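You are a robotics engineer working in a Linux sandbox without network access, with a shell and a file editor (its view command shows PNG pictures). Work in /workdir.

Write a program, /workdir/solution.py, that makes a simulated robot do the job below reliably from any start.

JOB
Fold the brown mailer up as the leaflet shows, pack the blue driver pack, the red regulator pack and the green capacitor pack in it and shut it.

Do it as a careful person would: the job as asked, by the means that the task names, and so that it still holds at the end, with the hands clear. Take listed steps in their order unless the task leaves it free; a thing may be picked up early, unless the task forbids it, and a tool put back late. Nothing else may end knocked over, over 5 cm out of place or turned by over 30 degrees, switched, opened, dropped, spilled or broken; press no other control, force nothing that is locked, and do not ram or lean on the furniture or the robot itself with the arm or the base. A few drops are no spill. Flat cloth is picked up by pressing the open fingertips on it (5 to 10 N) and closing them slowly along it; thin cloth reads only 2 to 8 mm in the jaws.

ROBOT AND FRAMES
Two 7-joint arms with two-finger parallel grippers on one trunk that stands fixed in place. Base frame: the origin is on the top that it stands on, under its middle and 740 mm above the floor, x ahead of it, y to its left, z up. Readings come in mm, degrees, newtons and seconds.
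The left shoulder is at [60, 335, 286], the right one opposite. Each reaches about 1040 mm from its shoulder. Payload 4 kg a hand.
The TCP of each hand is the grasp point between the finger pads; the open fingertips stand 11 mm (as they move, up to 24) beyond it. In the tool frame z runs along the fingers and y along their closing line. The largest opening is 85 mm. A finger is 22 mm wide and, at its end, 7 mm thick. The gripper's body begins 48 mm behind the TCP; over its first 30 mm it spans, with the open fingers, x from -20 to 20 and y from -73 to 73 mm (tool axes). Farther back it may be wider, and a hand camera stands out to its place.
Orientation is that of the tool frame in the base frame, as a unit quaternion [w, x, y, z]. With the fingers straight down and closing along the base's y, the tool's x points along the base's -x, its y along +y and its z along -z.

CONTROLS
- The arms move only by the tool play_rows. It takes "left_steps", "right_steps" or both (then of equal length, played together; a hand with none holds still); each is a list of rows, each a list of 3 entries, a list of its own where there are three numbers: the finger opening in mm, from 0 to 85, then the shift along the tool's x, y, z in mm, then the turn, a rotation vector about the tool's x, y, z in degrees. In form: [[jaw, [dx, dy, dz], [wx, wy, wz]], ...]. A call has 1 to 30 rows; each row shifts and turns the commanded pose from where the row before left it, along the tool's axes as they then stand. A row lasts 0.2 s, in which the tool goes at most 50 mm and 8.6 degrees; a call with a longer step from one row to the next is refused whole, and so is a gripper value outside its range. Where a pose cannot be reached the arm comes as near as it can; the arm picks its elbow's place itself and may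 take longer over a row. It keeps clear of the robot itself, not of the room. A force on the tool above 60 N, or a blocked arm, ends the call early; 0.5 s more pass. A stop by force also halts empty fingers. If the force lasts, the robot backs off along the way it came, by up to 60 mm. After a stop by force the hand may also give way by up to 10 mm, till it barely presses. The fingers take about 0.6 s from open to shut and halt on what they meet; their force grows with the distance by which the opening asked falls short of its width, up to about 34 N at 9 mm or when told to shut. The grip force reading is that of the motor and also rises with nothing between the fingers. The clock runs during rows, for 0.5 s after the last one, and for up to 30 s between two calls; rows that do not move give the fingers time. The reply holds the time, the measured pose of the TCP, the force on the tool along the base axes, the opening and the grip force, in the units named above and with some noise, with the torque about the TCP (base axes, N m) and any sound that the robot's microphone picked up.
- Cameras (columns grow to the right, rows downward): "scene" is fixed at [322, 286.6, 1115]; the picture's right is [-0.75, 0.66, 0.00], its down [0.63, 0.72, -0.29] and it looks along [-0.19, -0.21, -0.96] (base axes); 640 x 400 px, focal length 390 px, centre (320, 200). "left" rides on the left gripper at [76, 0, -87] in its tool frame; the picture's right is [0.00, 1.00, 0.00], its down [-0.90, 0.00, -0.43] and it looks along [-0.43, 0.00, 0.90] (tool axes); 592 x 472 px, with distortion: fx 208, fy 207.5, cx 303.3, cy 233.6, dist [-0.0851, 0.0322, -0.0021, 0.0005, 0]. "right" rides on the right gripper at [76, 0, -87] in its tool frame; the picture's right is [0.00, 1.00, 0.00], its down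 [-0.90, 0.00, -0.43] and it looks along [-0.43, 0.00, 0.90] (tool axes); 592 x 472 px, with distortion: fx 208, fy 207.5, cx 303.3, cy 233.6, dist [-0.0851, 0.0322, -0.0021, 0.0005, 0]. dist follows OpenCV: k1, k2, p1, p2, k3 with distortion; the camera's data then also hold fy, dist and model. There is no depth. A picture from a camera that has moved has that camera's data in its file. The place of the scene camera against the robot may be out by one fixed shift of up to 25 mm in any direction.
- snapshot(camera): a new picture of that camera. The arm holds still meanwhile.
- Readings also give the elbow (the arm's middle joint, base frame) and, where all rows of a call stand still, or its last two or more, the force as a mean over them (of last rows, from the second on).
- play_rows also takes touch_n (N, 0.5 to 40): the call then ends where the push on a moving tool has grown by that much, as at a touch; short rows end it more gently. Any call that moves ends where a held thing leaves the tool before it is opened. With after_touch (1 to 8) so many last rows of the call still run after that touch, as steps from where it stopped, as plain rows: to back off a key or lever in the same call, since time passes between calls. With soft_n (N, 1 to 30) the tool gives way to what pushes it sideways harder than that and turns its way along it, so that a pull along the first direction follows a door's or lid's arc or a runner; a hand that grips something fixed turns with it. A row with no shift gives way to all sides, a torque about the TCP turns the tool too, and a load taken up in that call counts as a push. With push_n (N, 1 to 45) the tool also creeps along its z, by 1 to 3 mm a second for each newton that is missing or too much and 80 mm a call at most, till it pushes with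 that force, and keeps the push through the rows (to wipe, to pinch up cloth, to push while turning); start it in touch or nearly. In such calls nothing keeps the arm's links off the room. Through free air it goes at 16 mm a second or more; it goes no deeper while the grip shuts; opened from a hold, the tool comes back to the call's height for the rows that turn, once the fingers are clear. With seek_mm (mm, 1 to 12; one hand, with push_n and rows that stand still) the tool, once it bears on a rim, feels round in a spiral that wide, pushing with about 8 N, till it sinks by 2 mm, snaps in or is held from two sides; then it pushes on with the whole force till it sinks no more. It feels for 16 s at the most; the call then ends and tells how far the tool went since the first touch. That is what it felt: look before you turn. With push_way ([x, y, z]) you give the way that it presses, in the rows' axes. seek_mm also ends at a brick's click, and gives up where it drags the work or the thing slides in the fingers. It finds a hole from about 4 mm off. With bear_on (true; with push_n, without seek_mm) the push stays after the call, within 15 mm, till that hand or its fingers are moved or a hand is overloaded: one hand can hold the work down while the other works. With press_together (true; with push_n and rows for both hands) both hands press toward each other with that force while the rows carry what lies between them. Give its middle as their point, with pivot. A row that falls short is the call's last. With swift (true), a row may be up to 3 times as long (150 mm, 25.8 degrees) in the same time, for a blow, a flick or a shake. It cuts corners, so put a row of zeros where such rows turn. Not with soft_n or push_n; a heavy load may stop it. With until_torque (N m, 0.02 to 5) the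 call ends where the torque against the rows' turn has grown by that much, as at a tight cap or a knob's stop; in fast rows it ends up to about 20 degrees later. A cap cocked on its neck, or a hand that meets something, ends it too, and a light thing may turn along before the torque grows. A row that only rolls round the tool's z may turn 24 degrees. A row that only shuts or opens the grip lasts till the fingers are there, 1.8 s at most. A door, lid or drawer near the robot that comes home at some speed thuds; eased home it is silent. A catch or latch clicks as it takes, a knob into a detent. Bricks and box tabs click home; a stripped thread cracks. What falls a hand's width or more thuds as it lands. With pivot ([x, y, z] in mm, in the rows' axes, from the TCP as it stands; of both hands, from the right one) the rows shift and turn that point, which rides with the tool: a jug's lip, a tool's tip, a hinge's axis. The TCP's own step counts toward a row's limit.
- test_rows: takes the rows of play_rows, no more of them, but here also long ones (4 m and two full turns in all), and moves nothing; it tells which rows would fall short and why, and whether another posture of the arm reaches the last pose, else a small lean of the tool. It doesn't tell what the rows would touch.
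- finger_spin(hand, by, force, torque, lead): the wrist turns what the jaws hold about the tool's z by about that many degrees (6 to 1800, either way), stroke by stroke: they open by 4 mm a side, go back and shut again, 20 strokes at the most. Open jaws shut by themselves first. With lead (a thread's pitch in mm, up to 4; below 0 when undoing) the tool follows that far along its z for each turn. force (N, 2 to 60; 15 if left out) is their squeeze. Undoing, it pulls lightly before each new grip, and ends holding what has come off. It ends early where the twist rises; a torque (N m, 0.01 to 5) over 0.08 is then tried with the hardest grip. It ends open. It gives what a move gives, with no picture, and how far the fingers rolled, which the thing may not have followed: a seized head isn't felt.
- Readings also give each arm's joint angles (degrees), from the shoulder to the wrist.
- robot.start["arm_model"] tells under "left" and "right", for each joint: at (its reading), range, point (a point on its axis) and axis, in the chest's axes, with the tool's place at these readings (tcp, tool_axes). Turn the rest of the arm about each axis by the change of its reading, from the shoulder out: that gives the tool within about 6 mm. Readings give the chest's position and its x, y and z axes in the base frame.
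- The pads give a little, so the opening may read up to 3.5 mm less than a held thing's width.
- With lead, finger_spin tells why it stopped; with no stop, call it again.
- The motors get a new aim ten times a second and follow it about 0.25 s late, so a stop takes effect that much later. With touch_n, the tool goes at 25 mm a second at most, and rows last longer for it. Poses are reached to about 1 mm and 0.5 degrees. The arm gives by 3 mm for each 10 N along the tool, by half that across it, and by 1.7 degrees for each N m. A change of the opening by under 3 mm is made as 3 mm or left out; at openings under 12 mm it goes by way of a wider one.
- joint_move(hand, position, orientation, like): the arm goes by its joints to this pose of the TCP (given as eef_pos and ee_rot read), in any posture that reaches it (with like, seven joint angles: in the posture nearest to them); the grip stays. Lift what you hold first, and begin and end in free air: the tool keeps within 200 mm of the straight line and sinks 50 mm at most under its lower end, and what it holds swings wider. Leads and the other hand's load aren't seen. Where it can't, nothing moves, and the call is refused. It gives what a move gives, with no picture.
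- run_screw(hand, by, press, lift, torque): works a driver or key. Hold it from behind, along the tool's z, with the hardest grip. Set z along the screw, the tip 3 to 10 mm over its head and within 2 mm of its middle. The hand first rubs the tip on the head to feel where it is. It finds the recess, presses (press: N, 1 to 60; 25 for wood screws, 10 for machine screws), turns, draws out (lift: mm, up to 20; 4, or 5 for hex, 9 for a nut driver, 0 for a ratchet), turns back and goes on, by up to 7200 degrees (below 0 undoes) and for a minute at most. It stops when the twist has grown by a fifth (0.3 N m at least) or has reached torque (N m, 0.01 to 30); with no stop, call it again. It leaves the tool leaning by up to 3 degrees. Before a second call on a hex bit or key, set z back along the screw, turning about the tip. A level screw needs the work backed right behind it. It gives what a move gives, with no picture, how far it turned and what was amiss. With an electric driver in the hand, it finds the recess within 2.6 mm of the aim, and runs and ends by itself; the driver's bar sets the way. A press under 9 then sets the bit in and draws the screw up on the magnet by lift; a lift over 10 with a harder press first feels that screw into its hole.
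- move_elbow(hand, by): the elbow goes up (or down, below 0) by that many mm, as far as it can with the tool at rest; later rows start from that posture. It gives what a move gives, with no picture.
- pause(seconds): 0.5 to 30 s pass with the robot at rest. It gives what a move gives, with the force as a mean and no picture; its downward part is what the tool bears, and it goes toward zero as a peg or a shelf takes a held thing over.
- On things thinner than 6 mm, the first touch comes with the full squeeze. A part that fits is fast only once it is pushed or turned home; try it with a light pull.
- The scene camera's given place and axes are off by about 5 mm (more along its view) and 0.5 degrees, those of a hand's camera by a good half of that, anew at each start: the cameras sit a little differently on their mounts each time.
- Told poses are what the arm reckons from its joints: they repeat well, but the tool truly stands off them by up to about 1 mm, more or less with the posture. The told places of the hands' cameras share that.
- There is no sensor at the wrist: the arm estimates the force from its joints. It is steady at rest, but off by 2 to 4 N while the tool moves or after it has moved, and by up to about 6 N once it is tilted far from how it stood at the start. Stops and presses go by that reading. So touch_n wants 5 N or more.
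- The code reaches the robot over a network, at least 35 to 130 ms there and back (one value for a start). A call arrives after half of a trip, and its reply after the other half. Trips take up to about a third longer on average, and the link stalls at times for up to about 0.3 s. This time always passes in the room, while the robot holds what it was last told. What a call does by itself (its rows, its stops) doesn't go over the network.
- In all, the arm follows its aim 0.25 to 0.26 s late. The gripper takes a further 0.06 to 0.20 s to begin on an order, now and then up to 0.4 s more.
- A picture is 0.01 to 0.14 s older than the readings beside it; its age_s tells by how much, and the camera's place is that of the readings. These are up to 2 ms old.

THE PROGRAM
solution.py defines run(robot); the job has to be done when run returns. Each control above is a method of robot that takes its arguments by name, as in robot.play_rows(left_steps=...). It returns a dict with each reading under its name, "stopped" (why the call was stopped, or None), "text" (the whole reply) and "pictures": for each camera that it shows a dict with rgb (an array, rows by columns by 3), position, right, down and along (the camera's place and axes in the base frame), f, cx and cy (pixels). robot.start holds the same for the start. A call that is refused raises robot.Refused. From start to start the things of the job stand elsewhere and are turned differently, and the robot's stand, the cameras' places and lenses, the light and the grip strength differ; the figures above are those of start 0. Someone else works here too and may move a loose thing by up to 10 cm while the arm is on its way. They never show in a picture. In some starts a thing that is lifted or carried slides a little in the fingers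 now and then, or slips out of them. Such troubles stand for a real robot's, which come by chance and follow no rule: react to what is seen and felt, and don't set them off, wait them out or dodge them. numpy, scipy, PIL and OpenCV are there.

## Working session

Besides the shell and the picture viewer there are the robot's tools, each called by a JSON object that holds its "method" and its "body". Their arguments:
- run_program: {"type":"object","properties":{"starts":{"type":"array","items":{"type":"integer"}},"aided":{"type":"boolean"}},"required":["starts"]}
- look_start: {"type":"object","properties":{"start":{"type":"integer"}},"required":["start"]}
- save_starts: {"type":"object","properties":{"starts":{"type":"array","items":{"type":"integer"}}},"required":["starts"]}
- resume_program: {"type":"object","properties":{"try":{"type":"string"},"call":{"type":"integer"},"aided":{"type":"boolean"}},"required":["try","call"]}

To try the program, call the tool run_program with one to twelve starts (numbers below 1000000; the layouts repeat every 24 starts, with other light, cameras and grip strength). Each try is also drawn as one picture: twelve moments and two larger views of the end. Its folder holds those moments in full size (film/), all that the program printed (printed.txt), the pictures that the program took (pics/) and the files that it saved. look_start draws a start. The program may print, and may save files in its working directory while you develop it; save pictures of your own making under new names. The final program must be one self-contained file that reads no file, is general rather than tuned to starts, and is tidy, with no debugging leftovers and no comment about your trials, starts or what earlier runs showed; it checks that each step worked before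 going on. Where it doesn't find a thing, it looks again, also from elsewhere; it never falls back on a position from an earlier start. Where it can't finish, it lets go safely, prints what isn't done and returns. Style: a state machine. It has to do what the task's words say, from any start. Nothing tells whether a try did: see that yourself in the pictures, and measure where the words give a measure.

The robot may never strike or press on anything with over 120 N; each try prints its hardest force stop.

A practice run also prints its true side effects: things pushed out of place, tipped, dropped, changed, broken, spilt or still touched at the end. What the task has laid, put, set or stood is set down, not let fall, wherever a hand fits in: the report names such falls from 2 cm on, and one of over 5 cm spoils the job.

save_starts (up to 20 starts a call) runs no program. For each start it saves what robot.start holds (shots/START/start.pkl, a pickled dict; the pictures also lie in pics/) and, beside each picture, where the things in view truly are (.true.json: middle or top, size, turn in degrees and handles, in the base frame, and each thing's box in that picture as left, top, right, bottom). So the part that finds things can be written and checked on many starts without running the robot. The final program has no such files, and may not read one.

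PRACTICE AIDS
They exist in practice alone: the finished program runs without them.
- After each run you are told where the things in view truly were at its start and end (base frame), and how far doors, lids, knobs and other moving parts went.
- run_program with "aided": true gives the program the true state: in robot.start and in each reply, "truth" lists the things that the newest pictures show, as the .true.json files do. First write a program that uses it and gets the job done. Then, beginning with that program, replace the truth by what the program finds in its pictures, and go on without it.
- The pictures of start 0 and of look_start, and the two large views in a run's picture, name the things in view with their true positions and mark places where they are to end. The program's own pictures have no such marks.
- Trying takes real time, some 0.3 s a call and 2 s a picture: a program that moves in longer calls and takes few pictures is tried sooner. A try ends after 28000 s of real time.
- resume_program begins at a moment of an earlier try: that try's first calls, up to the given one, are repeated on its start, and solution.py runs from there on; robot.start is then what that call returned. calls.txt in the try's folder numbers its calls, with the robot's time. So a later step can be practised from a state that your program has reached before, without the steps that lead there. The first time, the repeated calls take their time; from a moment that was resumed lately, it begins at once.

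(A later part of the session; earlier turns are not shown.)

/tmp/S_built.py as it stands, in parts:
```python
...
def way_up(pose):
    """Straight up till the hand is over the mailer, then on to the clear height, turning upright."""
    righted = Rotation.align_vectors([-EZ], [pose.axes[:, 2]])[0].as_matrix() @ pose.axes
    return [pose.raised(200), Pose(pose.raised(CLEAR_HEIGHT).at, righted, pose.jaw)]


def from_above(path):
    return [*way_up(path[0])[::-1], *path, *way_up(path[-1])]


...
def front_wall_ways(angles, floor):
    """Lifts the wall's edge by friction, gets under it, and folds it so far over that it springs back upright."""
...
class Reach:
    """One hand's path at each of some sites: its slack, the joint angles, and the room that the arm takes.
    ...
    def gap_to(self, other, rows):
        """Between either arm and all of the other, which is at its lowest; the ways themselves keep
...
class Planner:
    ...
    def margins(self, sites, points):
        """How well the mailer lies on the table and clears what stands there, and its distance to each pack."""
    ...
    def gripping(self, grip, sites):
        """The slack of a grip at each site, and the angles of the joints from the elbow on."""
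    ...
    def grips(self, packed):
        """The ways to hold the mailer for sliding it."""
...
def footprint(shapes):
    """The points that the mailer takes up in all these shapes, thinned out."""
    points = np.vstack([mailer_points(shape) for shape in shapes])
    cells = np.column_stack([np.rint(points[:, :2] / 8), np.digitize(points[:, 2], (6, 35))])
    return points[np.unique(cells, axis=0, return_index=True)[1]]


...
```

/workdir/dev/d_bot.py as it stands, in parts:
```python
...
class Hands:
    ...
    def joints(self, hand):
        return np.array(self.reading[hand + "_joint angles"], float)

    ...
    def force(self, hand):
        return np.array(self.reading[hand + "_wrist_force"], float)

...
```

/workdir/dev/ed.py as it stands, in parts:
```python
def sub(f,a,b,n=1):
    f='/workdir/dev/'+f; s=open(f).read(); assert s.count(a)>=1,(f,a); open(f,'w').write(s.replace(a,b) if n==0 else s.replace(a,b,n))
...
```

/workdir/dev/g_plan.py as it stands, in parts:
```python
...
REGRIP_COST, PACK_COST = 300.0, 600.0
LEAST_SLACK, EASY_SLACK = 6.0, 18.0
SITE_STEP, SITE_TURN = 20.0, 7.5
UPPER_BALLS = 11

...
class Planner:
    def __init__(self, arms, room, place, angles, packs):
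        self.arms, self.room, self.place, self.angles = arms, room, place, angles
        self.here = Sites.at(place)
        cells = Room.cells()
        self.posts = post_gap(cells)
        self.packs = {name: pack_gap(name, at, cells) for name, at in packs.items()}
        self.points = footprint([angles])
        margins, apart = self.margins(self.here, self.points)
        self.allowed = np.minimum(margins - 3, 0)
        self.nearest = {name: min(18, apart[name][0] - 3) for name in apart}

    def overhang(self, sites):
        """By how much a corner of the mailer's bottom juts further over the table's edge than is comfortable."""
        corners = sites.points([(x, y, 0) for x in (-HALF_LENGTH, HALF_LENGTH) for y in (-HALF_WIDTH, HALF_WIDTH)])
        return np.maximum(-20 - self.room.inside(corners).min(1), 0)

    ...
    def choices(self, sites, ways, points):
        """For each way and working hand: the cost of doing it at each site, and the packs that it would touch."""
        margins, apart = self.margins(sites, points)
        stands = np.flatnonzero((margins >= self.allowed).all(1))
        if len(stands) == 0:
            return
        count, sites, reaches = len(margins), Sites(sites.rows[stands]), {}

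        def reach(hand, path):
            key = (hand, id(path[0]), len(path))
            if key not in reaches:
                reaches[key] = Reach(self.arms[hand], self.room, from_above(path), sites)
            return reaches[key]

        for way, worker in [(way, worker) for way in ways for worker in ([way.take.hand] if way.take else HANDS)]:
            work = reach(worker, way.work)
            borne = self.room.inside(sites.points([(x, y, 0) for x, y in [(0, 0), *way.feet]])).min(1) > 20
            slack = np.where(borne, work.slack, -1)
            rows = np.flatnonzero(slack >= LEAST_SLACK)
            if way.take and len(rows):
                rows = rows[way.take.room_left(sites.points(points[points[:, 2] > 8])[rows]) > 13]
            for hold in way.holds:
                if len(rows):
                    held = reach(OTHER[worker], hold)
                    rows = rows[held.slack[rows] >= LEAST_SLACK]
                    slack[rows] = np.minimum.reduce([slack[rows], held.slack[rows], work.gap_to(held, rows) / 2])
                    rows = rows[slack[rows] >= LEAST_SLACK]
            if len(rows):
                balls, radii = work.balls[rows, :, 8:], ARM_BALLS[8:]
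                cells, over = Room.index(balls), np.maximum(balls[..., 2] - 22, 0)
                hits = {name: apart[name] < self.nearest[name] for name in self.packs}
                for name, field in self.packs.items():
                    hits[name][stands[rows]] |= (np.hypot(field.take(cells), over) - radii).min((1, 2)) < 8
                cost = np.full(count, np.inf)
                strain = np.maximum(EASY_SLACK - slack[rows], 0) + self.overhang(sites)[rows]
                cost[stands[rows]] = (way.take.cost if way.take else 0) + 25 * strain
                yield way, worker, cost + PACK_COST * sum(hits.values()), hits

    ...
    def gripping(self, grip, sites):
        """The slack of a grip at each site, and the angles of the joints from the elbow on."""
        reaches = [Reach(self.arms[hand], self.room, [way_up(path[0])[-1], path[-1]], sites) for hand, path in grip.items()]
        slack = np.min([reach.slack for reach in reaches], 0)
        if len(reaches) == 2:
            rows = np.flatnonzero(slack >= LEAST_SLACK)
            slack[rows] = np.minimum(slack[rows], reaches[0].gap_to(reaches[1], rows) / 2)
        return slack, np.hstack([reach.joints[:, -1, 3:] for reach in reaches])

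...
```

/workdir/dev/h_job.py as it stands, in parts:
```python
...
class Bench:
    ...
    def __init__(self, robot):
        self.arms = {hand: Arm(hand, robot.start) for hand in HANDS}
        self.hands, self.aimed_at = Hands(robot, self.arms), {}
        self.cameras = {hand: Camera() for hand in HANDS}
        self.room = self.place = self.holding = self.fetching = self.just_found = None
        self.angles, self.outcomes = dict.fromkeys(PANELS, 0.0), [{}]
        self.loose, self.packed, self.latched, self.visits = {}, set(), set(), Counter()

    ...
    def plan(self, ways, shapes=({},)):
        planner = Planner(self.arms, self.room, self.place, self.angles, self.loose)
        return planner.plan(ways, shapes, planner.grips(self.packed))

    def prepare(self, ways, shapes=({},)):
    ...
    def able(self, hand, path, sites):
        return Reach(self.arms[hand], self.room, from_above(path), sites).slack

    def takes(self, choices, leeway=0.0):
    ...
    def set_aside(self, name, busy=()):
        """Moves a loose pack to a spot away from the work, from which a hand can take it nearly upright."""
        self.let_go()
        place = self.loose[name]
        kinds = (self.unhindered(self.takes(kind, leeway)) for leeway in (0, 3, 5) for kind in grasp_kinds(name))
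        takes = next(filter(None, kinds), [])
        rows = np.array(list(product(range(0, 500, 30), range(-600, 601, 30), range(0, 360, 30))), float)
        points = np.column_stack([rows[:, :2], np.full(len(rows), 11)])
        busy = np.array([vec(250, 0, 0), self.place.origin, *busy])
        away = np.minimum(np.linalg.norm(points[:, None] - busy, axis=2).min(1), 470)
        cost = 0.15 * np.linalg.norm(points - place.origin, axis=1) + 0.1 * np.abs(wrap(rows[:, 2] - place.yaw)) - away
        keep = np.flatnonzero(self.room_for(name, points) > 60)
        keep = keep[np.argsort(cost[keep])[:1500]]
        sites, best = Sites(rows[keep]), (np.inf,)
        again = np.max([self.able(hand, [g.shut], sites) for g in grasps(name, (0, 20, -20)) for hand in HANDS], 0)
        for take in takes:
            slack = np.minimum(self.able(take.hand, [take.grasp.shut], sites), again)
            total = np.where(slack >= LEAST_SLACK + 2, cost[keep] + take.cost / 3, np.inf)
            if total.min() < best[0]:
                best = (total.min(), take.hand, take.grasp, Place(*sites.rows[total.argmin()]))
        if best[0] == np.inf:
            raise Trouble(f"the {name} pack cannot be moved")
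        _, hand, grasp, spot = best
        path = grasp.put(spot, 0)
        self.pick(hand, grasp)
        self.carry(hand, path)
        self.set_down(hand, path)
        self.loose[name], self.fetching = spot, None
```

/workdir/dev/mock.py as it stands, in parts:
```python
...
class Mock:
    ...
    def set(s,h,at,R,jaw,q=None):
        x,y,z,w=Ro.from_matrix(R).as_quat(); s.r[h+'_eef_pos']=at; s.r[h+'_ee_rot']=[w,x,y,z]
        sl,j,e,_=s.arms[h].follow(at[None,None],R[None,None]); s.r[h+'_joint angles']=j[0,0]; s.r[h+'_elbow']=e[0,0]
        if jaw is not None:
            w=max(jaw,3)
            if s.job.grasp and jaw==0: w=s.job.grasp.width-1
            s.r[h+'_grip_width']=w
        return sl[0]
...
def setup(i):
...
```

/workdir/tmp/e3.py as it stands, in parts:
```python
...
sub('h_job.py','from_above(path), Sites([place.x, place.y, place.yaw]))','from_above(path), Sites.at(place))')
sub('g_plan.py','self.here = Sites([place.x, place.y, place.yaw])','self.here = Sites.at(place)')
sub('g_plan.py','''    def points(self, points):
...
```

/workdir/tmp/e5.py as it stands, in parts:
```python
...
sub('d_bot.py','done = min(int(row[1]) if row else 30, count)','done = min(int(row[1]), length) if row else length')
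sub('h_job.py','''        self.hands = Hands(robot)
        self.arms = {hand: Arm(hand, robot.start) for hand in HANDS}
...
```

```bash
cd /workdir && cat dev/i_steps.py; cat dev/mock.py; cat dev/sum.sh dev/go.sh dev/build.py
```

```text
# ---------------------------------------------------------------- the state machine

MOST_VISITS = 14
STEPS = {"survey": "finding the things", "make_room": "clearing the work place", "front_wall": "the front wall",
         "back_wall": "the back wall", "ears": "the ears", "sides": "the side walls", "packs": "packing",
         "flap": "the tuck flap", "wings": "the lid wings", "lid": "shutting the lid"}


class Job(Bench):
    """Each state does one step or finds it done, and returns the state that follows."""

    current, pressed_home = "survey", False

    def advance(self, state):
        self.visits[state] += 1
        self.current = state if state in STEPS else self.current
        if self.visits[state] > MOST_VISITS * (1 if state in STEPS else 2):
            return self.give_up()
        try:
            return getattr(self, state)()
        except (Trouble, ValueError, self.hands.robot.Refused) as trouble:
            print(f"Trouble with {STEPS[self.current]}: {trouble}")
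            return "recover"

    def recover(self):
        """Backs off and looks again; a path on which a hand was overloaded is not taken a second time."""
        hand, self.hands.overloaded = self.hands.overloaded, None
        if hand in self.aimed_at:
            self.arms[hand].refused.append(self.aimed_at[hand])
        self.back_off()
        if self.current != "survey":
            self.inspect()
            if self.fetching:
                self.find_pack(self.fetching[1].name)
                self.fetching = None
        return self.current

    def give_up(self):
        try:
            self.back_off()
        except (Trouble, self.hands.robot.Refused) as trouble:
            print(f"Trouble with letting go: {trouble}")
        left = list(STEPS)[list(STEPS).index(self.current):]
        print("Not done: " + ", ".join(STEPS[state] for state in left))
        return "done"

    def end_step(self, worker):
        self.rise(worker)
        self.let_go()
        return self.inspect()

    def nearer_side(self, sides):
        return max(sides, key=lambda side: side * self.place.axes[0, 0])

    def survey(self):
        """Finds the blank, which also sets the cameras right, then the packs and the free parts of the table."""
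        views = self.look_everywhere(self.visits["survey"] - 1)
        for camera in self.cameras.values():
            camera.balance([view for view in views if view.camera is camera])
        blank = located(Figure(MAILER, Place(0, 0, 0), {}), views, spots(250 * EX, 900, 15), range(0, 360, 6))
        blank = fitted(blank, views, {}, list(self.cameras.values()), reaches=(4, 3, 2, 2, 1.5))
        if not blank.borne_out(views, 0.85):
            raise Trouble("the mailer is not to be seen")
        self.place = blank.place
        missing = [name for name in PACKS if not self.see_pack(name, views, 1500)]
        if missing:
            raise Trouble(f"the {missing[0]} pack is not to be seen")
        self.room = Room.mapped(views, [blank, *[pack_figure(*pack) for pack in self.loose.items()]])
        return "make_room"

    def make_room(self):
        """Packs that lie close to the robot's posts are fetched while the blank is still flat."""
        name = next((name for name in self.loose if not self.takes(grasps(name, PACKING_TILTS))), None)
        if name is None:
            return "front_wall"
        self.set_aside(name)
        return "make_room"

    def front_wall(self):
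        if self.angles["front"] > 83:
            return "back_wall"
        floor = (-1.0, -2.0, 0.0)[(self.visits["front_wall"] - 1) % 3]
        way, worker = self.prepare(front_wall_ways(self.angles, floor), [{"front": a} for a in (20, 90, 150)])
        self.expect({"front": 89, ("front ear", 1): -24, ("front ear", -1): -24})
        self.bear_down(OTHER[worker], 40)
        self.follow(worker, way.work)
        self.end_step(worker)
        return "front_wall"

    def back_wall(self):
        if self.angles["back"] > 52:
            return "ears"
        way, worker = self.prepare(back_wall_ways(), [{"back": a} for a in (8, 30, 60, 90, 130)])
        (under, fold), (grip, tipping, hold), holder = way.stages, way.holds, OTHER[worker]
        self.expect({"back": 65, "lid": -14})
        self.follow(holder, tipping, 5, 3)
        self.follow(worker, under, 20)
        self.follow(holder, grip[-1:], 5, 3)
        self.let_go()
        self.holding = {worker: under}
        self.hover(holder, self.place.poses(hold))
        self.holding = {holder: hold}
        self.follow(holder, hold, 25)
        self.follow(worker, fold, 25)
        self.end_step(worker)
        return "back_wall"

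    def ears(self):
        open_ears = {side: [wall for wall in ("back", "front") if self.angles[wall + " ear", side] < 72] for side in (1, -1)}
        sides = [side for side in (1, -1) if open_ears[side]]
        if not sides:
            return "sides"
        side = self.nearer_side(sides)
        way, worker = self.prepare(ear_ways(self.angles, side, open_ears[side]))
        self.expect({(wall + " ear", side): 88 for wall in open_ears[side]})
        for stage in way.stages:
            self.follow(worker, stage, 20)
        self.end_step(worker)
        return "ears"

    def sides(self):
        """A side whose two tabs were not heard to click is pressed home once more."""
        sides = [side for side in (1, -1) if self.angles["inner", side] != 90 or side not in self.latched]
        if not sides:
            return "packs"
        side = self.nearer_side([side for side in sides if self.angles["outer", side] > 25] or sides)
        shapes = [{("outer", side): a} for a in (10, 40, 70)] + [{"back": 90}]
        way, worker = self.prepare(side_ways(self.angles, side), shapes)
        (under, roll, seat, home), (grip, tipping), holder = way.stages, way.holds, OTHER[worker]
        chain, clicks = [(name, side) for name in SIDE_PANELS], self.hands.clicks
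        self.expect(dict.fromkeys(["front", "back", ("front ear", side), ("back ear", side), *chain], 90),
                    dict(zip(chain, (50, 56, 42)), back=75))
        self.follow(holder, tipping, 5, 2)
        self.follow(worker, under, 20)
        self.follow(holder, [grip[-1].moved((0, 0, -1))], 5, 2)
        self.follow(worker, roll)
        for _ in range(3):
            if self.hands.clicks < clicks + 2:
                self.follow(worker, seat)
        self.follow(worker, home)
        if self.hands.clicks >= clicks + 2 or self.angles["inner", side] == 90:
            self.latched.add(side)
        self.end_step(worker)
        return "ears"

    def packs(self):
        name = next((name for name in PACKS if name not in self.packed), None)
        if name is None:
            return "flap"
        ways = [way for take in self.takes(grasps(name, PACKING_TILTS)) for way in packing_ways(take)]
        if not ways:
            self.set_aside(name)
            return "packs"
        way, hand = self.prepare(ways)
        self.pick(hand, way.take.grasp)
        self.carry(hand, self.place.poses(way.work))
        self.check_load()
        self.confirm(hand)
        self.set_down(hand, self.place.poses(way.work))
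        if not self.see_packed(name, self.inspect()):
            raise Trouble(f"the {name} pack does not show in the mailer")
        self.fetching = None
        return "packs"

    def flap(self):
        if self.angles["flap"] > 55:
            return "wings"
        way, worker = self.prepare(flap_ways(self.angles))
        self.expect({"flap": 67})
        for stage in way.stages:
            self.follow(worker, stage, 20)
        self.end_step(worker)
        return "flap"

    def wings(self):
        sides = [side for side in (1, -1) if self.angles["wing", side] < 84]
        if not sides:
            return "lid"
        side = self.nearer_side(sides)
        way, worker = self.prepare(wing_ways(self.angles, side, 154))
        self.expect({("wing", side): 91})
        self.follow(worker, way.work)
        self.end_step(worker)
        return "wings"

    def lid(self):
        """The lid is pressed home only once the flap is seen to be in, for it keeps the bend that it gets."""
        if self.angles["lid"] > (72 if self.pressed_home else 88):
            print("The mailer is folded, packed and shut.")
            return "done"
        way, worker = self.prepare(lid_ways(self.angles))
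        push, tuck, shut, home = way.stages
        self.expect({"lid": 90, "flap": 90}, {"lid": 35, "flap": 70})
        for stage in (push, tuck):
            self.check_bearing(OTHER[worker])
            self.follow(worker, stage)
        if not self.flap_is_in(worker):
            self.expect({"lid": 35, "flap": 70})
            raise Trouble("the flap did not go in behind the front wall")
        self.press_lid(worker, shut)
        self.pressed_home = self.press_lid(worker, home)
        self.end_step(worker)
        return "lid"

    def press_lid(self, hand, path):
        """Follows the path till the lid resists, bears on it and lifts off; says whether the lid went all the way."""
        self.hands.play({hand: self.place.poses(path)}, touch_n=14)
        self.hands.play({hand: [self.hands.aim[hand].kept(6)]}, push_n=22)
        self.hands.resync(hand)
        lowest = self.hands.aim[hand]
        self.hands.go(hand, [lowest.moved((0, 0, 10), rows=4), lowest.moved((0, 0, 50), 85, 5)])
        return lowest.at[2] < path[-1].at[2] + 3

    def flap_is_in(self, hand):
        """A flap that has missed juts out over the front wall and forces the fingers apart."""
        ahead = self.place.to_base(list(product(range(-60, 61, 5), (-72, -78, -84), [WALL])))
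        jutting = mean_seen(seen_as("card", [self.glance(hand)], ahead), None) > 0.3
        return not jutting and self.hands.width(hand) < self.hands.aim[hand].jaw + 6


def run(robot):
    job, state = Job(robot), "survey"
    while state != "done":
        state = job.advance(state)
# kinematic stand-in for the robot: tests planning and code paths offline (dev only)
import sys,os,json,glob,pickle,time; sys.path.insert(0,'/workdir/dev')
os.environ['OMP_NUM_THREADS']=os.environ['OPENBLAS_NUM_THREADS']='1'
import numpy as np, build, rooms
from scipy.spatial.transform import Rotation as Ro
S=build.load(); S.print=lambda *a:0
EXTRA={3:{'red':(230,180,20)},16:{'red':(250,330,40)},22:{'green':(150,-470,30)}}
class Mock:
    class Refused(Exception): pass
    def __init__(s,i):
        s.start=pickle.load(open(f'/workdir/shots/{i}/start.pkl','rb')); s.r=dict(s.start); s.arms={h:S.Arm(h,s.start) for h in S.HANDS}; s.job=None; s.calls=0; s.notes=[]
    def set(s,h,at,R,jaw,q=None):
        x,y,z,w=Ro.from_matrix(R).as_quat(); s.r[h+'_eef_pos']=at; s.r[h+'_ee_rot']=[w,x,y,z]
        sl,j,e,_=s.arms[h].follow(at[None,None],R[None,None]); s.r[h+'_joint angles']=j[0,0]; s.r[h+'_elbow']=e[0,0]
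        if jaw is not None:
            w=max(jaw,3)
            if s.job.grasp and jaw==0: w=s.job.grasp.width-1
            s.r[h+'_grip_width']=w
        return sl[0]
    def get(s,h):
        w,x,y,z=s.r[h+'_ee_rot']; return np.array(s.r[h+'_eef_pos'],float),Ro.from_quat([x,y,z,w]).as_matrix()
    def rep(s,dt): s.r['t']+=dt; s.calls+=1; return {**s.r,'stopped':None,'text':''}
    def play_rows(s,left_steps=None,right_steps=None,**k):
        for h,rows in(('left',left_steps),('right',right_steps)):
            if rows:
                at,R=s.get(h); n=len(rows); assert n<=30
                for jaw,d,w in rows:
                    assert np.linalg.norm(d)<=50 and np.linalg.norm(w)<=(24 if np.linalg.norm(d)<1e-6 and np.hypot(w[0],w[1])<1e-6 else 8.6) and 0<=jaw<=85,(jaw,d,w)
                    at=at+R@d; R=R@Ro.from_rotvec(w,degrees=True).as_matrix()
                if s.set(h,at,R,jaw)<0: s.notes.append('SLACK')
        return s.rep(0.2*n+0.5)
    def joint_move(s,hand,position,orientation,like):
        w,x,y,z=orientation; dt=np.abs(np.array(like)-s.r[hand+'_joint angles']).max()/20+1
        s.set(hand,np.array(position),Ro.from_quat([x,y,z,w]).as_matrix(),None); s.r[hand+'_joint angles']=np.array(like); return s.rep(dt)
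    def snapshot(s,camera): return {'pictures':{camera:None},'text':''}
    def test_rows(s,**k): return {'text':''}
    def pause(s,seconds): return s.rep(seconds)
class MockJob(S.Job):
    grasp=None
    def view(s,h): s.hands.look(h)
    def confirm(s,*a,**k): pass
    def check_between(s,*a): pass
    def check_bearing(s,*a): pass
    def flap_is_in(s,*a): return True
    def see_pack(s,*a,**k): return True
    def see_packed(s,n,v): del s.loose[n]; s.packed.add(n); return True
    def inspect(s):
        if len(s.look_at(s.place.origin,40))<2: s.out+='(1view)'
        R=s.rng; s.angles.update({k:v if v==90 else v+R.normal()*(4 if k=='back' else 2) for k,v in s.outcomes[0].items()}); s.outcomes=[{}]
        s.place=S.Place(s.place.x+2*R.normal(),s.place.y+2*R.normal(),s.place.yaw+R.normal())
        s.latched={d for d in(1,-1) if s.angles['inner',d]==90}
    def pick(s,h,g): s.grasp=g; super().pick(h,g)
    def set_down(s,h,p,*a): super().set_down(h,p,*a); s.grasp=None
    def set_aside(s,name,*a):
        super().set_aside(name,*a); p=s.loose[name]; s.out+='[%s>%.0f,%.0f]'%(name[0],p.x,p.y)
    def carry_path(s,*a):
        r=super().carry_path(*a); s.out+='J' if r is None else 'H' if max(p.at[2] for p in r)>200 else ''; return r
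    def plan(s,ways,shapes=({},)):
        p=super().plan(ways,shapes)
        if p and not p.blocking:
            q=p.drags[-1][1][-1] if p.drags else s.place
            s.out+=' %s:%s%d'%(s.state[:2],p.worker[0],ways.index(p.way))+('*%d(%.0f,%.0f,%.0f)'%(len(p.drags),q.x,q.y,S.wrap(q.yaw)) if p.drags else '')
        return p
def setup(i):
    R=np.random.default_rng(i); i%=24
    T={}
    for f in glob.glob(f'/workdir/shots/{i}/pics/*.true.json'):
        for t in json.load(open(f))['things']: T[t['name']]=t
    P=lambda t:S.Place(t['centre'][0]+R.normal(),t['centre'][1]+R.normal(),t['yaw']+0.4*R.normal())
    m=Mock(i); j=MockJob(m); m.job=j; j.room=rooms.room(S,i)
    if os.path.exists(f'/workdir/tmp/room{i}.pkl'): j.room.__dict__.update(pickle.load(open(f'/workdir/tmp/room{i}.pkl','rb')))
    j.place=P(T['brown mailer']); j.out=''; j.rng=R
    j.loose={n.split()[0]:P(t) for n,t in T.items() if n.endswith('pack') and 'goal' not in n}; j.loose.update({k:S.Place(*v) for k,v in EXTRA.get(i,{}).items()})
    return m,j
def sim(i,until=os.environ.get("UNTIL","done")):
    m,j=setup(i); j.state='make_room'; t=time.process_time()
    try:
        j.look_everywhere(0)
        for n in range(40):
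            if j.state in('done',until): break
            j.state=getattr(j,j.state)()
            if len(j.out)>330: break
    except S.Trouble as e: j.out+=' TROUBLE(%s) %s'%(j.state,e)
    print('%2d t=%.0f calls=%d cpu=%.0f mem=%d'%(i,m.r['t'],m.calls,time.process_time()-t,__import__('resource').getrusage(0).ru_maxrss/1024),j.out,*set(m.notes),flush=True)
if __name__=='__main__':
    from multiprocessing import Pool
    L=[int(a) for a in sys.argv[1:]] or range(24)
    p=Pool(2); p.map(sim,L,1); p.terminate(); os._exit(0)
#!/bin/bash
# usage: sum.sh RUN ; one-glance summary of each start's log
for d in /workdir/runs/$1_*; do echo "--- ${d##*/}"; grep -h "^ *[0-9.]* == " $d/log.txt | awk '{printf "%s ",substr($3,1,5)}'; echo; grep -h "!!\|refused\|   test\|passed its limit\|blocked\|tuck\|Error" $d/log.txt | grep -v "is folded" | sed -E 's/ [LR]\[.*\|//' | cut -c1-130
grep -h "pick" $d/log.txt | awk '{gsub(/[()]/,""); if ($9*$9+$10*$10>36 || $13*$13+$14*$14>16) print}' ; grep -h "  packed" $d/log.txt | awk '{$1="";printf "%s",$0}' | tr -d '.' ; echo; done
#!/bin/bash
# usage: go.sh 'begin args' 'drive args' [extra code]
cat > /workdir/solution.py <<F
import sys; sys.path.insert(0,'/workdir/dev')
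from run import *
def run(robot):
    job,state,spy=begin(robot,$1)
    $3
    drive(job,state,$2)
F
cd /workdir && python3 -c "import solution"
import glob,sys,types
def source(): return ''.join(open(f).read() for f in sorted(glob.glob('/workdir/dev/[a-z]_*.py')))
def load():
    m=types.ModuleType('S'); open('/tmp/S_built.py','w').write(source()); exec(compile(source(),'/tmp/S_built.py','exec'),m.__dict__); return m
if __name__=='__main__': open('/workdir/solution.py','w').write(source())
```

```bash
cd /workdir && cat dev/ed.py && (time timeout 550 dev/py dev/mock.py 0 1 2 3 4 5 6 7 8 9 10 11 12 13 14 15 16 17 18 19 20 21 22 23) 2>&1 | sort -n > tmp/mock_before.txt; cut -c1-260 tmp/mock_before.txt
```

```text
def sub(f,a,b,n=1):
    f='/workdir/dev/'+f; s=open(f).read(); assert s.count(a)>=1,(f,a); open(f,'w').write(s.replace(a,b) if n==0 else s.replace(a,b,n))
def cut(f,a,b,new):
    f='/workdir/dev/'+f; s=open(f).read(); i=s.index(a); j=s.index(b,i) if b else len(s); open(f,'w').write(s[:i]+new+s[j:])

 0 t=946 calls=286 cpu=8 mem=216 J[g>0,540] fr:l11 ba:l1*1(200,97,-34) ea:l0*1(219,120,40) ea:r0*1(220,-62,159) si:r1*1(258,38,107) si:l1*1(239,98,70) pa:l1 pa:l0J pa:l0 fl:l3*1(222,100,59) wi:l3 wi:r9*1(226,-102,126) li:l2*1(168,-44,140)
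real	2m57.790s
sys	0m11.748s
user	5m30.544s
 1 t=1038 calls=312 cpu=20 mem=359 [b>180,480]J[r>0,-570] fr:r6*1(313,-148,3) ba:l1*1(315,-288,3) ea:l0*1(355,-289,87) ea:r0*1(351,-149,101) si:r0*1(315,-91,116) si:l0*1(319,-310,94) pa:r1J pa:r3 pa:l0*1(318,-218,93) fl:r15*1(318,-97,108) wi:r9*1(340,-97,115) 
 2 t=924 calls=299 cpu=19 mem=376 J[b>30,480][g>210,480] fr:r9*1(311,-87,-142) ba:r2*1(251,-65,-142) ea:r0*1(233,-125,143) ea:l0*1(334,-281,89) si:l1*1(336,-301,97) si:r0*1(297,-120,120) pa:r1J pa:l0J pa:l0J fl:r15*1(277,-101,114) wi:r9*1(299,-99,128) wi:r7*1(
 3 t=814 calls=249 cpu=13 mem=359  fr:l3 ba:r5*1(281,-74,-170) ea:r1*1(281,-112,159) ea:l0*1(342,-113,77) si:l1 si:r0*1(360,-114,86) pa:r0 pa:r2 pa:r0 fl:r15*1(351,-113,102) wi:r3 wi:l9*1(353,-134,65) li:r0*1(353,-95,88)
 4 t=965 calls=291 cpu=23 mem=405  fr:l3*1(356,267,-159)J[r>0,-600] ba:r6*1(381,303,172) ea:r0*1(360,282,90) ea:l0*1(356,102,81) si:l0*1(355,62,95) si:r0*1(317,262,96) pa:r0J pa:l2 pa:l10 fl:l3 wi:r9*1(335,260,118) wi:r7*1(334,260,-114) li:l1*1(417,259,-151)
 5 t=809 calls=247 cpu=16 mem=362  fr:r0 ba:r6*1(356,-169,169) ea:r0*1(354,-168,139) ea:l0*1(356,-172,78) si:l1 si:r0 pa:r0 pa:r0 pa:r1J fl:l6 wi:l3*1(364,-172,60) wi:r3*1(382,-172,89) li:r0
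 6 t=859 calls=270 cpu=15 mem=362 J[r>330,420] fr:r5 ba:l1*1(298,-20,-7) ea:r1*1(296,-21,-37) ea:r1*1(312,-1,112) si:r0 si:l0*1(333,2,83) pa:l1 pa:r0 pa:r0 fl:r15*1(335,-42,109) wi:r3 wi:l3*1(332,-43,64) li:r0*1(333,-44,94)
 7 t=813 calls=252 cpu=12 mem=405  fr:r0 ba:l1*1(313,-52,-9) ea:r1*1(310,-53,-48) ea:r1*1(289,-78,117) si:r0 si:l0*1(345,-77,85) pa:r0 pa:r1 pa:r4 fl:r15*1(319,-73,108) wi:r3 wi:l3*1(324,-92,63) li:r0*1(345,-69,92)
 8 t=906 calls=277 cpu=14 mem=405 J[b>90,540] fr:r6 ba:l1*1(236,59,-32) ea:l0*1(257,79,19) ea:r0*1(317,219,94) si:r1*1(315,94,94) si:l0*1(298,93,81) pa:l1 pa:l0 pa:l2 fl:l4*1(275,93,64) wi:l3 wi:r3*1(273,-45,116) li:r0*1(298,-63,94)
 9 t=37 calls=19 cpu=0 mem=362  TROUBLE(front_wall) no place was found where the arms can do this
10 t=885 calls=272 cpu=12 mem=362 [b>210,-390][g>300,-300] fr:l5 ba:l1*1(257,21,-10) ea:l0*1(255,79,19) ea:r1*1(291,-22,110) si:r0 si:l0*1(310,-26,82) pa:l1 pa:r0 pa:r4 fl:r16*1(274,-65,117) wi:r3 wi:l3*1(293,73,71) li:l2*1(312,54,85)
11 t=916 calls=278 cpu=18 mem=362  fr:r0 ba:l1*1(360,-249,-1) ea:r0*1(358,-232,-53) ea:l0*1(357,-293,-54) si:r1*1(338,-293,-77) si:r0*2(339,-252,110) pa:r1 pa:r0*1(339,-189,110)J pa:r2 fl:r15*1(339,-195,94) wi:r3 wi:l3*1(358,-191,64) li:r0*1(400,-154,79)
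12 t=820 calls=256 cpu=15 mem=405  fr:r6 ba:l1*1(304,5,-8) ea:r1*1(305,-36,-46) ea:r0*1(324,24,111) si:r0 si:l0*1(323,22,87) pa:l2 pa:r0J pa:l0 fl:l3*1(330,41,70) wi:l4*1(311,20,63) wi:r3*1(330,22,117) li:r0*1(352,-15,97)
13 t=815 calls=258 cpu=14 mem=405  fr:r9 ba:l1*1(270,19,-9) ea:l0*1(253,80,23) ea:r0*1(335,98,106) si:r1 si:l0*1(336,78,84) pa:l0 pa:l1 pa:l0 fl:l3*1(339,76,75) wi:l3*1(321,76,60) wi:r3*1(323,38,114) li:l2*1(347,37,83)
14 t=855 calls=263 cpu=14 mem=362 J[g>90,-480] fr:l3 ba:l1*1(325,-46,-4) ea:r1*1(308,-46,-42) ea:r1*1(309,-44,114) si:r0 si:l0*1(310,-46,84) pa:l0J pa:r1 pa:r2 fl:l3*1(334,-47,64) wi:l3 wi:r3*1(338,-50,110) li:r0
15 t=842 calls=260 cpu=15 mem=405  fr:r0 ba:l1*1(347,-155,-0) ea:r0*1(344,-138,-45) ea:r0*1(263,-98,119) si:r0*1(265,-99,127) si:l0*1(325,-99,80) pa:r1 pa:r2 pa:r0 fl:l3*1(350,-99,72) wi:l9*1(368,-97,65) wi:r3*1(370,-95,103) li:r0
16 t=863 calls=263 cpu=13 mem=362 [g>210,-480] fr:l0 ba:r5*1(264,-28,-148) ea:l0*1(264,8,-139) ea:l1*1(283,88,64) si:l0 si:r1*1(303,9,100) pa:l0 pa:r2 pa:r4 fl:r16*1(269,-72,117) wi:r3 wi:l4*1(270,72,65) li:l2*1(308,73,87)
17 t=831 calls=254 cpu=19 mem=405  fr:r6 ba:r5*1(288,2,-171) ea:l1*1(310,4,-149) ea:r1*1(370,-40,-65) si:r0 si:r1*1(367,-40,87) pa:l0 pa:r0 pa:r6 fl:r15*1(365,-41,106) wi:r3 wi:l3*1(362,-43,62) li:r0*1(360,-46,92)
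18 t=822 calls=263 cpu=17 mem=388  fr:l8 ba:l1*1(271,31,-10) ea:l0*1(271,71,19) ea:r0*1(350,171,103) si:r1*1(370,171,102) si:l0*1(392,173,80) pa:l1J pa:l0 pa:l0 fl:r18*1(393,152,93) wi:r3*1(372,152,108) wi:l9*1(369,158,56) li:l2*1(388,77,77)
19 t=793 calls=252 cpu=11 mem=405  fr:l11 ba:l1*1(280,17,-5) ea:l0*1(259,79,17) ea:r0*1(338,76,106) si:r1 si:l0*1(337,73,84) pa:l0 pa:l0 pa:r4 fl:l3*1(333,54,70) wi:l9 wi:r3*1(315,14,113) li:r0*1(356,-7,98)
20 t=857 calls=267 cpu=10 mem=388 J[g>60,-480] fr:r5 ba:r5*1(269,-32,-164) ea:r1*1(266,-109,157) ea:l1*1(281,68,67) si:l0 si:r1*1(296,9,98) pa:l1 pa:r2J pa:r0 fl:r15*1(272,-58,115) wi:r3 wi:l3*1(273,104,55) li:l2*1(312,61,85)
21 t=858 calls=264 cpu=17 mem=407  fr:r2 ba:l1*1(331,-113,3) ea:r0*1(333,-113,-43) ea:l1*1(374,-112,-86) si:r0*1(355,-154,-65) si:l0*1(357,187,-110) pa:r0 pa:r2 pa:r5 fl:l15*1(356,85,-102) wi:l0 wi:r3 li:l0*1(373,87,-171)
22 t=957 calls=298 cpu=9 mem=405 [b>240,-570][g>90,-540] fr:r2 ba:r5*1(199,-112,-148) ea:r1*1(215,-95,144) ea:l0*1(217,65,24) si:l1*1(217,83,45) si:r1*1(241,-78,106) pa:l0 pa:r2 pa:r0 fl:r16*1(223,-101,117) wi:r3 wi:l3*1(227,124,59) li:r1*1(184,3,30)
23 t=841 calls=256 cpu=14 mem=405  fr:l9 ba:l1*1(292,-15,-4) ea:l0*1(272,64,18) ea:r0*1(332,267,92) si:r1 si:l0*1(313,268,83) pa:l1*1(314,48,90) pa:l0 pa:r0 fl:l3*1(293,87,68) wi:l4*1(291,87,61) wi:r3*1(288,-37,114) li:r0*1(330,-77,92)
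```

```bash
cd /workdir && ls -la tmp/room*.pkl; cat dev/rooms.py; ls runs | grep -E "start(9|33|57|81|105|129|153|177|201|225|249)$"; UNTIL=back_wall dev/py dev/mock.py 9 33 57 81 105 129 153 177 201 225 249 | cut -c1-200
```

```text
-rw-r--r-- 1 agent agent 6582739 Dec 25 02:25 tmp/room0.pkl
-rw-r--r-- 1 agent agent 6582739 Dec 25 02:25 tmp/room1.pkl
-rw-r--r-- 1 agent agent 6582739 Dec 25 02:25 tmp/room16.pkl
-rw-r--r-- 1 agent agent 6582739 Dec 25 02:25 tmp/room2.pkl
-rw-r--r-- 1 agent agent 6582739 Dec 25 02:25 tmp/room21.pkl
-rw-r--r-- 1 agent agent 6582739 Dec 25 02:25 tmp/room22.pkl
-rw-r--r-- 1 agent agent 6582739 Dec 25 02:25 tmp/room4.pkl
-rw-r--r-- 1 agent agent 6582739 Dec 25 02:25 tmp/room8.pkl
# hand-made table maps per layout (dev only)
import numpy as np
EDGE={0:(315,-410),3:(435,-745),5:(470,-760),6:(410,-625),7:(405,-715),8:(360,-470),9:(410,-615),10:(365,-465),11:(460,-760),12:(410,-555),13:(415,-520),14:(425,-610),15:(455,-670),16:(365,-570),17:(470,-615),18:(460,-505),19:(410,-520),20:(365,-570),21:(515,-700),22:(315,-605),23:(375,-570)}
WALL={1:(640,565),2:(635,570),4:(650,960)}
def room(S,n):
    n%=24; c=S.Room.cells(); x,y=c[...,0],c[...,1]
    if n in EDGE:
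        e,r=EDGE[n]; top=(x<e)&(x>e-710)&(y>r)
        cl=((y>r+1130)&(x<e-100))|((x<min(-10,e-440))&(y<r+470))|(x<e-710)
        return S.Room(top,cl*300,e+330)
    e,l=WALL[n]; top=(x<e)&(x>e-700)&(y<l)
    def box(cx,cy,a,b,yaw):
        p=S.Place(cx,cy,yaw).from_base(c); return (abs(p[...,0])<a/2+5)&(abs(p[...,1])<b/2+5)
    L={1:(475,315,-79),2:(428,330,-85),4:(512,729,-93)}[n]; d=l-960
    cl=box(L[0],L[1],420,193,L[2])|box(e-168,-428+d,420,193,-90)|box(e-450,-330+d,340,160,-90)|(y>l+150)
    return S.Room(top,cl*300,e)
050_start129
056_start177
072_start249
075_start249
 9 t=37 calls=19 cpu=0 mem=211  TROUBLE(front_wall) no place was found where the arms can do this
33 t=120 calls=35 cpu=0 mem=211  fr:r0
57 t=120 calls=35 cpu=0 mem=251  fr:r0
81 t=120 calls=35 cpu=0 mem=251  fr:r0
105 t=120 calls=35 cpu=0 mem=268  fr:r0
129 t=120 calls=35 cpu=0 mem=268  fr:r0
153 t=120 calls=35 cpu=0 mem=279  fr:r0
177 t=120 calls=35 cpu=0 mem=279  fr:r0
201 t=120 calls=35 cpu=0 mem=287  fr:r0
225 t=120 calls=35 cpu=0 mem=287  fr:r0
249 t=120 calls=35 cpu=0 mem=297  fr:r0
```

View /workdir/shots/9/pics/000_scene.png

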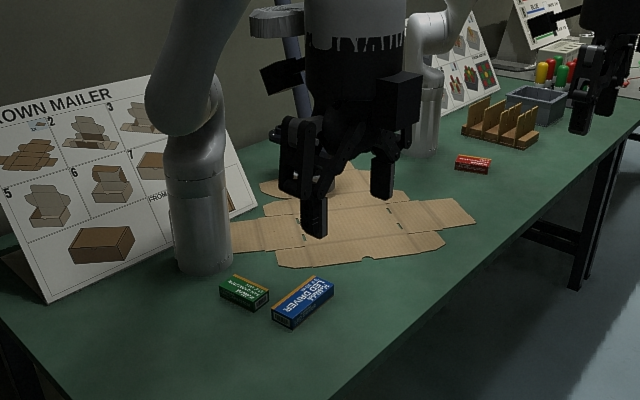

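```bash
cd /workdir && cat > tmp/l9.py <<'E'
import sys; sys.path.insert(0,'/workdir/dev')
import mock, numpy as np
S=mock.S
for seed in (9,33):
    m,j=mock.setup(seed)
    print(seed,j.place.x,j.place.y,j.place.yaw)
    P=S.Planner(j.arms,j.room,j.place,j.angles,j.loose)
    pts=S.footprint([{**j.angles,**s} for s in [{"front":a} for a in (20,90,150)]])
    print('allowed',P.allowed,'margins',P.margins(P.here,pts)[0])
    ways=S.front_wall_ways(j.angles,-1)
    for k,w in enumerate(ways):
        o=[]
        for h in S.HANDS:
            a=S.Reach(j.arms[h],j.room,S.from_above(w.work),P.here); b=S.Reach(j.arms[S.OTHER[h]],j.room,S.from_above(w.holds[0]),P.here)
            g=a.gap_to(b,np.array([0]))[0]/2 if min(a.slack[0],b.slack[0])>=6 else np.nan
            o.append('%s work %.1f hold %.1f gap %.1f j6 %.0f'%(h,a.slack[0],b.slack[0],g,b.joints[0,b.lowest,5]))
        print(k,*o,sep=' | ')
    print('cages',len(P.grips(set())), sorted([round(float(P.gripping(dict(zip(S.HANDS,c)),P.here)[0][0]),1) for c in S.CAGES])[-8:])
E
dev/py tmp/l9.py
```

```text
9 162.19716306401713 -74.757150092921 54.337461829183106
allowed [[ 0.  0.  0. -3.  0.]] margins [[ 30.        220.        265.          0.         54.7261753]]
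0 | left work 7.8 hold 11.4 gap -10.0 j6 36 | right work 5.7 hold 11.4 gap nan j6 -8
1 | left work 7.8 hold 0.4 gap nan j6 36 | right work 5.7 hold 0.4 gap nan j6 -8
2 | left work 7.8 hold 11.4 gap -44.3 j6 50 | right work 5.7 hold 11.4 gap nan j6 -8
3 | left work 7.8 hold 24.6 gap -41.0 j6 51 | right work 5.7 hold 19.1 gap nan j6 24
4 | left work 7.8 hold 12.6 gap -40.9 j6 51 | right work 5.7 hold -35.6 gap nan j6 8
5 | left work 7.8 hold 9.0 gap -24.1 j6 33 | right work 5.7 hold 9.0 gap nan j6 7
6 | left work 11.3 hold 4.0 gap nan j6 15 | right work 22.9 hold -19.7 gap nan j6 31
7 | left work 11.3 hold 4.0 gap nan j6 15 | right work 22.9 hold -26.7 gap nan j6 31
8 | left work 11.3 hold 4.0 gap nan j6 15 | right work 22.9 hold -29.2 gap nan j6 32
9 | left work 11.3 hold -35.2 gap nan j6 51 | right work 22.9 hold -16.3 gap nan j6 58
10 | left work 11.3 hold -35.2 gap nan j6 52 | right work 22.9 hold -16.3 gap nan j6 58
11 | left work 11.3 hold -13.7 gap nan j6 -20 | right work 22.9 hold -11.4 gap nan j6 42
cages 0 [1.9, 1.9, 1.9, 1.9, 1.9, 1.9, 1.9, 1.9]
33 163.39836996726396 -75.56282333741753 55.23553397749938
allowed [[0. 0. 0. 0. 0.]] margins [[ 30.         215.         265.           5.          57.26860442]]
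0 | left work 8.0 hold 11.2 gap -8.7 j6 36 | right work 6.7 hold 11.2 gap 36.4 j6 -8
1 | left work 8.0 hold -0.5 gap nan j6 36 | right work 6.7 hold -0.5 gap nan j6 -8
2 | left work 8.0 hold 11.2 gap -44.2 j6 50 | right work 6.7 hold 11.2 gap 36.4 j6 -8
3 | left work 8.0 hold 24.4 gap -39.8 j6 51 | right work 6.7 hold 18.9 gap 33.0 j6 24
4 | left work 8.0 hold 12.4 gap -39.7 j6 51 | right work 6.7 hold -36.9 gap nan j6 8
5 | left work 8.0 hold 8.4 gap -23.3 j6 33 | right work 6.7 hold 8.4 gap 24.7 j6 7
6 | left work 11.5 hold 2.9 gap nan j6 15 | right work 23.8 hold -19.0 gap nan j6 32
7 | left work 11.5 hold 2.9 gap nan j6 15 | right work 23.8 hold -25.1 gap nan j6 32
8 | left work 11.5 hold 2.9 gap nan j6 15 | right work 23.8 hold -27.8 gap nan j6 32
9 | left work 11.5 hold -36.6 gap nan j6 53 | right work 23.8 hold -15.3 gap nan j6 59
10 | left work 11.5 hold -36.7 gap nan j6 53 | right work 23.8 hold -15.2 gap nan j6 58
11 | left work 11.5 hold -14.5 gap nan j6 -20 | right work 23.8 hold -10.1 gap nan j6 42
cages 0 [0.5, 0.5, 0.5, 0.5, 0.5, 0.5, 0.5, 0.5]
```

```bash
cd /workdir && mkdir -p old/dev_ctx13 && cp dev/*.py dev/*.sh old/dev_ctx13/ && cat > tmp/e1.py <<'E'
import sys; sys.path.insert(0,'/workdir/dev')
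from ed import *
sub('g_plan.py','LEAST_SLACK, EASY_SLACK = 6.0, 18.0\n','LEAST_SLACK, EASY_SLACK = 6.0, 18.0\nLEEWAYS = (0.0, 3.0, 5.0)\n')
sub('g_plan.py','''    def __init__(self, arms, room, place, angles, packs):
        self.arms, self.room, self.place, self.angles = arms, room, place, angles
''','''    def __init__(self, arms, room, place, angles, packs, leeway):
        self.arms, self.room, self.place, self.angles, self.leeway = arms, room, place, angles, leeway
''')
sub('g_plan.py','''        """For each way and working hand: the cost of doing it at each site, and the packs that it would touch."""
''','''        """For each way and working hand: the cost of doing it at each site, and the packs that it would touch.
        A hold with the wrist nearly straight costs extra, for the arm then misjudges its force."""
''')
sub('g_plan.py','Reach(self.arms[hand], self.room, from_above(path), sites)\n            return','Reach(self.arms[hand], self.room, from_above(path), sites, self.leeway)\n            return')
sub('g_plan.py','''            slack = np.where(borne, work.slack, -1)
''','''            slack, wrist = np.where(borne, work.slack, -1), np.full(len(borne), EASY_SLACK)
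''')
sub('g_plan.py','''                    rows = rows[held.slack[rows] >= LEAST_SLACK]
''','''                    wrist = np.minimum(wrist, np.abs(held.joints[:, held.lowest, 5]))
                    rows = rows[held.slack[rows] >= LEAST_SLACK]
''')
sub('g_plan.py','''strain = np.maximum(EASY_SLACK - slack[rows], 0) + self.overhang(sites)[rows]''','''strain = np.maximum(EASY_SLACK - slack[rows], 0) + EASY_SLACK - wrist[rows] + self.overhang(sites)[rows]''')
sub('g_plan.py','''        reaches = [Reach(self.arms[hand], self.room, [way_up(path[0])[-1], path[-1]], sites) for hand, path in grip.items()]
''','''        reaches = [Reach(self.arms[hand], self.room, [way_up(path[0])[-1], path[-1]], sites, self.leeway)
                   for hand, path in grip.items()]
''')
sub('h_job.py','''        planner = Planner(self.arms, self.room, self.place, self.angles, self.loose)
        return planner.plan(ways, shapes, planner.grips(self.packed))
''','''        """With the usual margins if there is a way to keep them, else with narrower ones."""
        planners = (Planner(self.arms, self.room, self.place, self.angles, self.loose, leeway) for leeway in LEEWAYS)
        return next(filter(None, (planner.plan(ways, shapes, planner.grips(self.packed)) for planner in planners)), None)
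''')
sub('h_job.py','for leeway in (0, 3, 5) for kind','for leeway in LEEWAYS for kind')
E
python3 tmp/e1.py && grep -n "Planner(" dev/*.py && (time timeout 550 dev/py dev/mock.py 0 1 2 3 4 5 6 7 8 9 10 11 12 13 14 15 16 17 18 19 20 21 22 23) 2>&1 | sort -n > tmp/mock_after.txt; python3 - <<'E'
import re
def rd(f): return {int(l.split()[0]):l.split()[5:] for l in open(f) if re.match(r'\s*\d+ t=',l)}
a,b=rd('/workdir/tmp/mock_before.txt'),rd('/workdir/tmp/mock_after.txt')
for k in sorted(b):
    if a[k]!=b[k]:
        i=next((i for i,(x,y) in enumerate(zip(a[k],b[k])) if x!=y),0)
        print(k,len(a[k]),len(b[k]),a[k][i:i+2],b[k][i:i+2], 'TROUBLE' if 'TROUBLE' in ' '.join(b[k]) else '', 'SLACK' if 'SLACK' in b[k] else '')
E
grep "^ 9" tmp/mock_after.txt
```

```text
dev/h_job.py:313:        planners = (Planner(self.arms, self.room, self.place, self.angles, self.loose, leeway) for leeway in LEEWAYS)
dev/offplan.py:19:            p=S.Planner(arms,room,place,dict(ang),packs).plan(ways,shapes,grips,hold)
0 14 14 ['fr:l11', 'ba:l1*1(200,97,-34)'] ['fr:r11', 'ba:l1*1(200,97,-34)']  
1 14 14 ['fr:r6*1(313,-148,3)', 'ba:l1*1(315,-288,3)'] ['fr:r9*1(313,-148,3)', 'ba:l1*1(315,-288,3)']  
2 14 14 ['fl:r15*1(277,-101,114)', 'wi:r9*1(299,-99,128)'] ['fl:r16*1(277,-101,114)', 'wi:r10*1(299,-79,120)']  
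3 13 13 ['ea:r1*1(281,-112,159)', 'ea:l0*1(342,-113,77)'] ['ea:r1*1(281,-112,152)', 'ea:l0*1(342,-113,77)']  
4 13 13 ['ba:r6*1(381,303,172)', 'ea:r0*1(360,282,90)'] ['ba:r5*1(361,303,172)', 'ea:r0*1(340,302,90)']  
5 13 13 ['ea:r0*1(354,-168,139)', 'ea:l0*1(356,-172,78)'] ['ea:r1*1(354,-168,139)', 'ea:l0*1(356,-172,78)']  
6 14 14 ['fr:r5', 'ba:l1*1(298,-20,-7)'] ['fr:r3', 'ba:l1*1(298,-20,-7)']  
7 13 13 ['fr:r0', 'ba:l1*1(313,-52,-9)'] ['fr:r3', 'ba:l1*1(313,-52,-9)']  
8 14 14 ['ea:l0*1(257,79,19)', 'ea:r0*1(317,219,94)'] ['ea:l0*1(257,99,27)', 'ea:r0*1(317,219,94)']  
9 11 13 ['TROUBLE(front_wall)', 'no'] ['fr:r3', 'ba:l1*1(323,-56,-4)']  
10 14 14 ['wi:l3*1(293,73,71)', 'li:l2*1(312,54,85)'] ['wi:l4*1(273,73,63)', 'li:l2*1(312,54,85)']  
11 13 13 ['si:r0*2(339,-252,110)', 'pa:r1'] ['si:r0*1(339,-212,95)', 'pa:r1']  
12 13 13 ['ea:r0*1(324,24,111)', 'si:r0'] ['ea:r0*1(324,4,111)', 'si:r0']  
13 13 13 ['ea:l0*1(253,80,23)', 'ea:r0*1(335,98,106)'] ['ea:r1*1(293,0,-37)', 'ea:r0*1(335,98,106)']  
14 14 14 ['fl:l3*1(334,-47,64)', 'wi:l3'] ['fl:r16*1(334,-67,109)', 'wi:r4']  
15 13 14 ['fr:r0', 'ba:l1*1(347,-155,-0)'] ['fr:r3', 'ba:l1*1(367,-155,-0)']  SLACK
16 14 14 ['ea:l0*1(264,8,-139)', 'ea:l1*1(283,88,64)'] ['ea:l0*1(244,-32,-147)', 'ea:l1*1(283,88,64)']  
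17 13 13 ['ea:l1*1(310,4,-149)', 'ea:r1*1(370,-40,-65)'] ['ea:l1*1(310,4,-142)', 'ea:r1*1(370,-40,-65)']  
18 13 13 ['ea:l0*1(271,71,19)', 'ea:r0*1(350,171,103)'] ['ea:l1*1(271,91,27)', 'ea:r0*1(350,171,103)']  
19 13 13 ['fr:l11', 'ba:l1*1(280,17,-5)'] ['fr:r11', 'ba:l1*1(280,17,-5)']  
20 14 14 ['ea:r1*1(266,-109,157)', 'ea:l1*1(281,68,67)'] ['ea:r1*1(266,-109,150)', 'ea:l1*1(281,68,67)']  
21 13 13 ['ba:l1*1(331,-113,3)', 'ea:r0*1(333,-113,-43)'] ['ba:l1*1(351,-113,3)', 'ea:r1*1(353,-113,-43)']  
22 14 14 ['ea:l0*1(217,65,24)', 'si:l1*1(217,83,45)'] ['ea:l0*1(217,45,16)', 'si:l1*1(217,83,45)']  
23 13 13 ['ea:l0*1(272,64,18)', 'ea:r0*1(332,267,92)'] ['ea:l0*1(272,104,25)', 'ea:r0*1(332,267,92)']  
 9 t=845 calls=252 cpu=11 mem=368  fr:r3 ba:l1*1(323,-56,-4) ea:r1*1(302,-56,-43) ea:r2*1(341,6,106) si:r0 si:l0*1(341,1,82) pa:l1 pa:r1 pa:r0 fl:r16*1(320,-1,114) wi:r4 wi:l4*1(316,17,62) li:l2*1(334,37,84)
```

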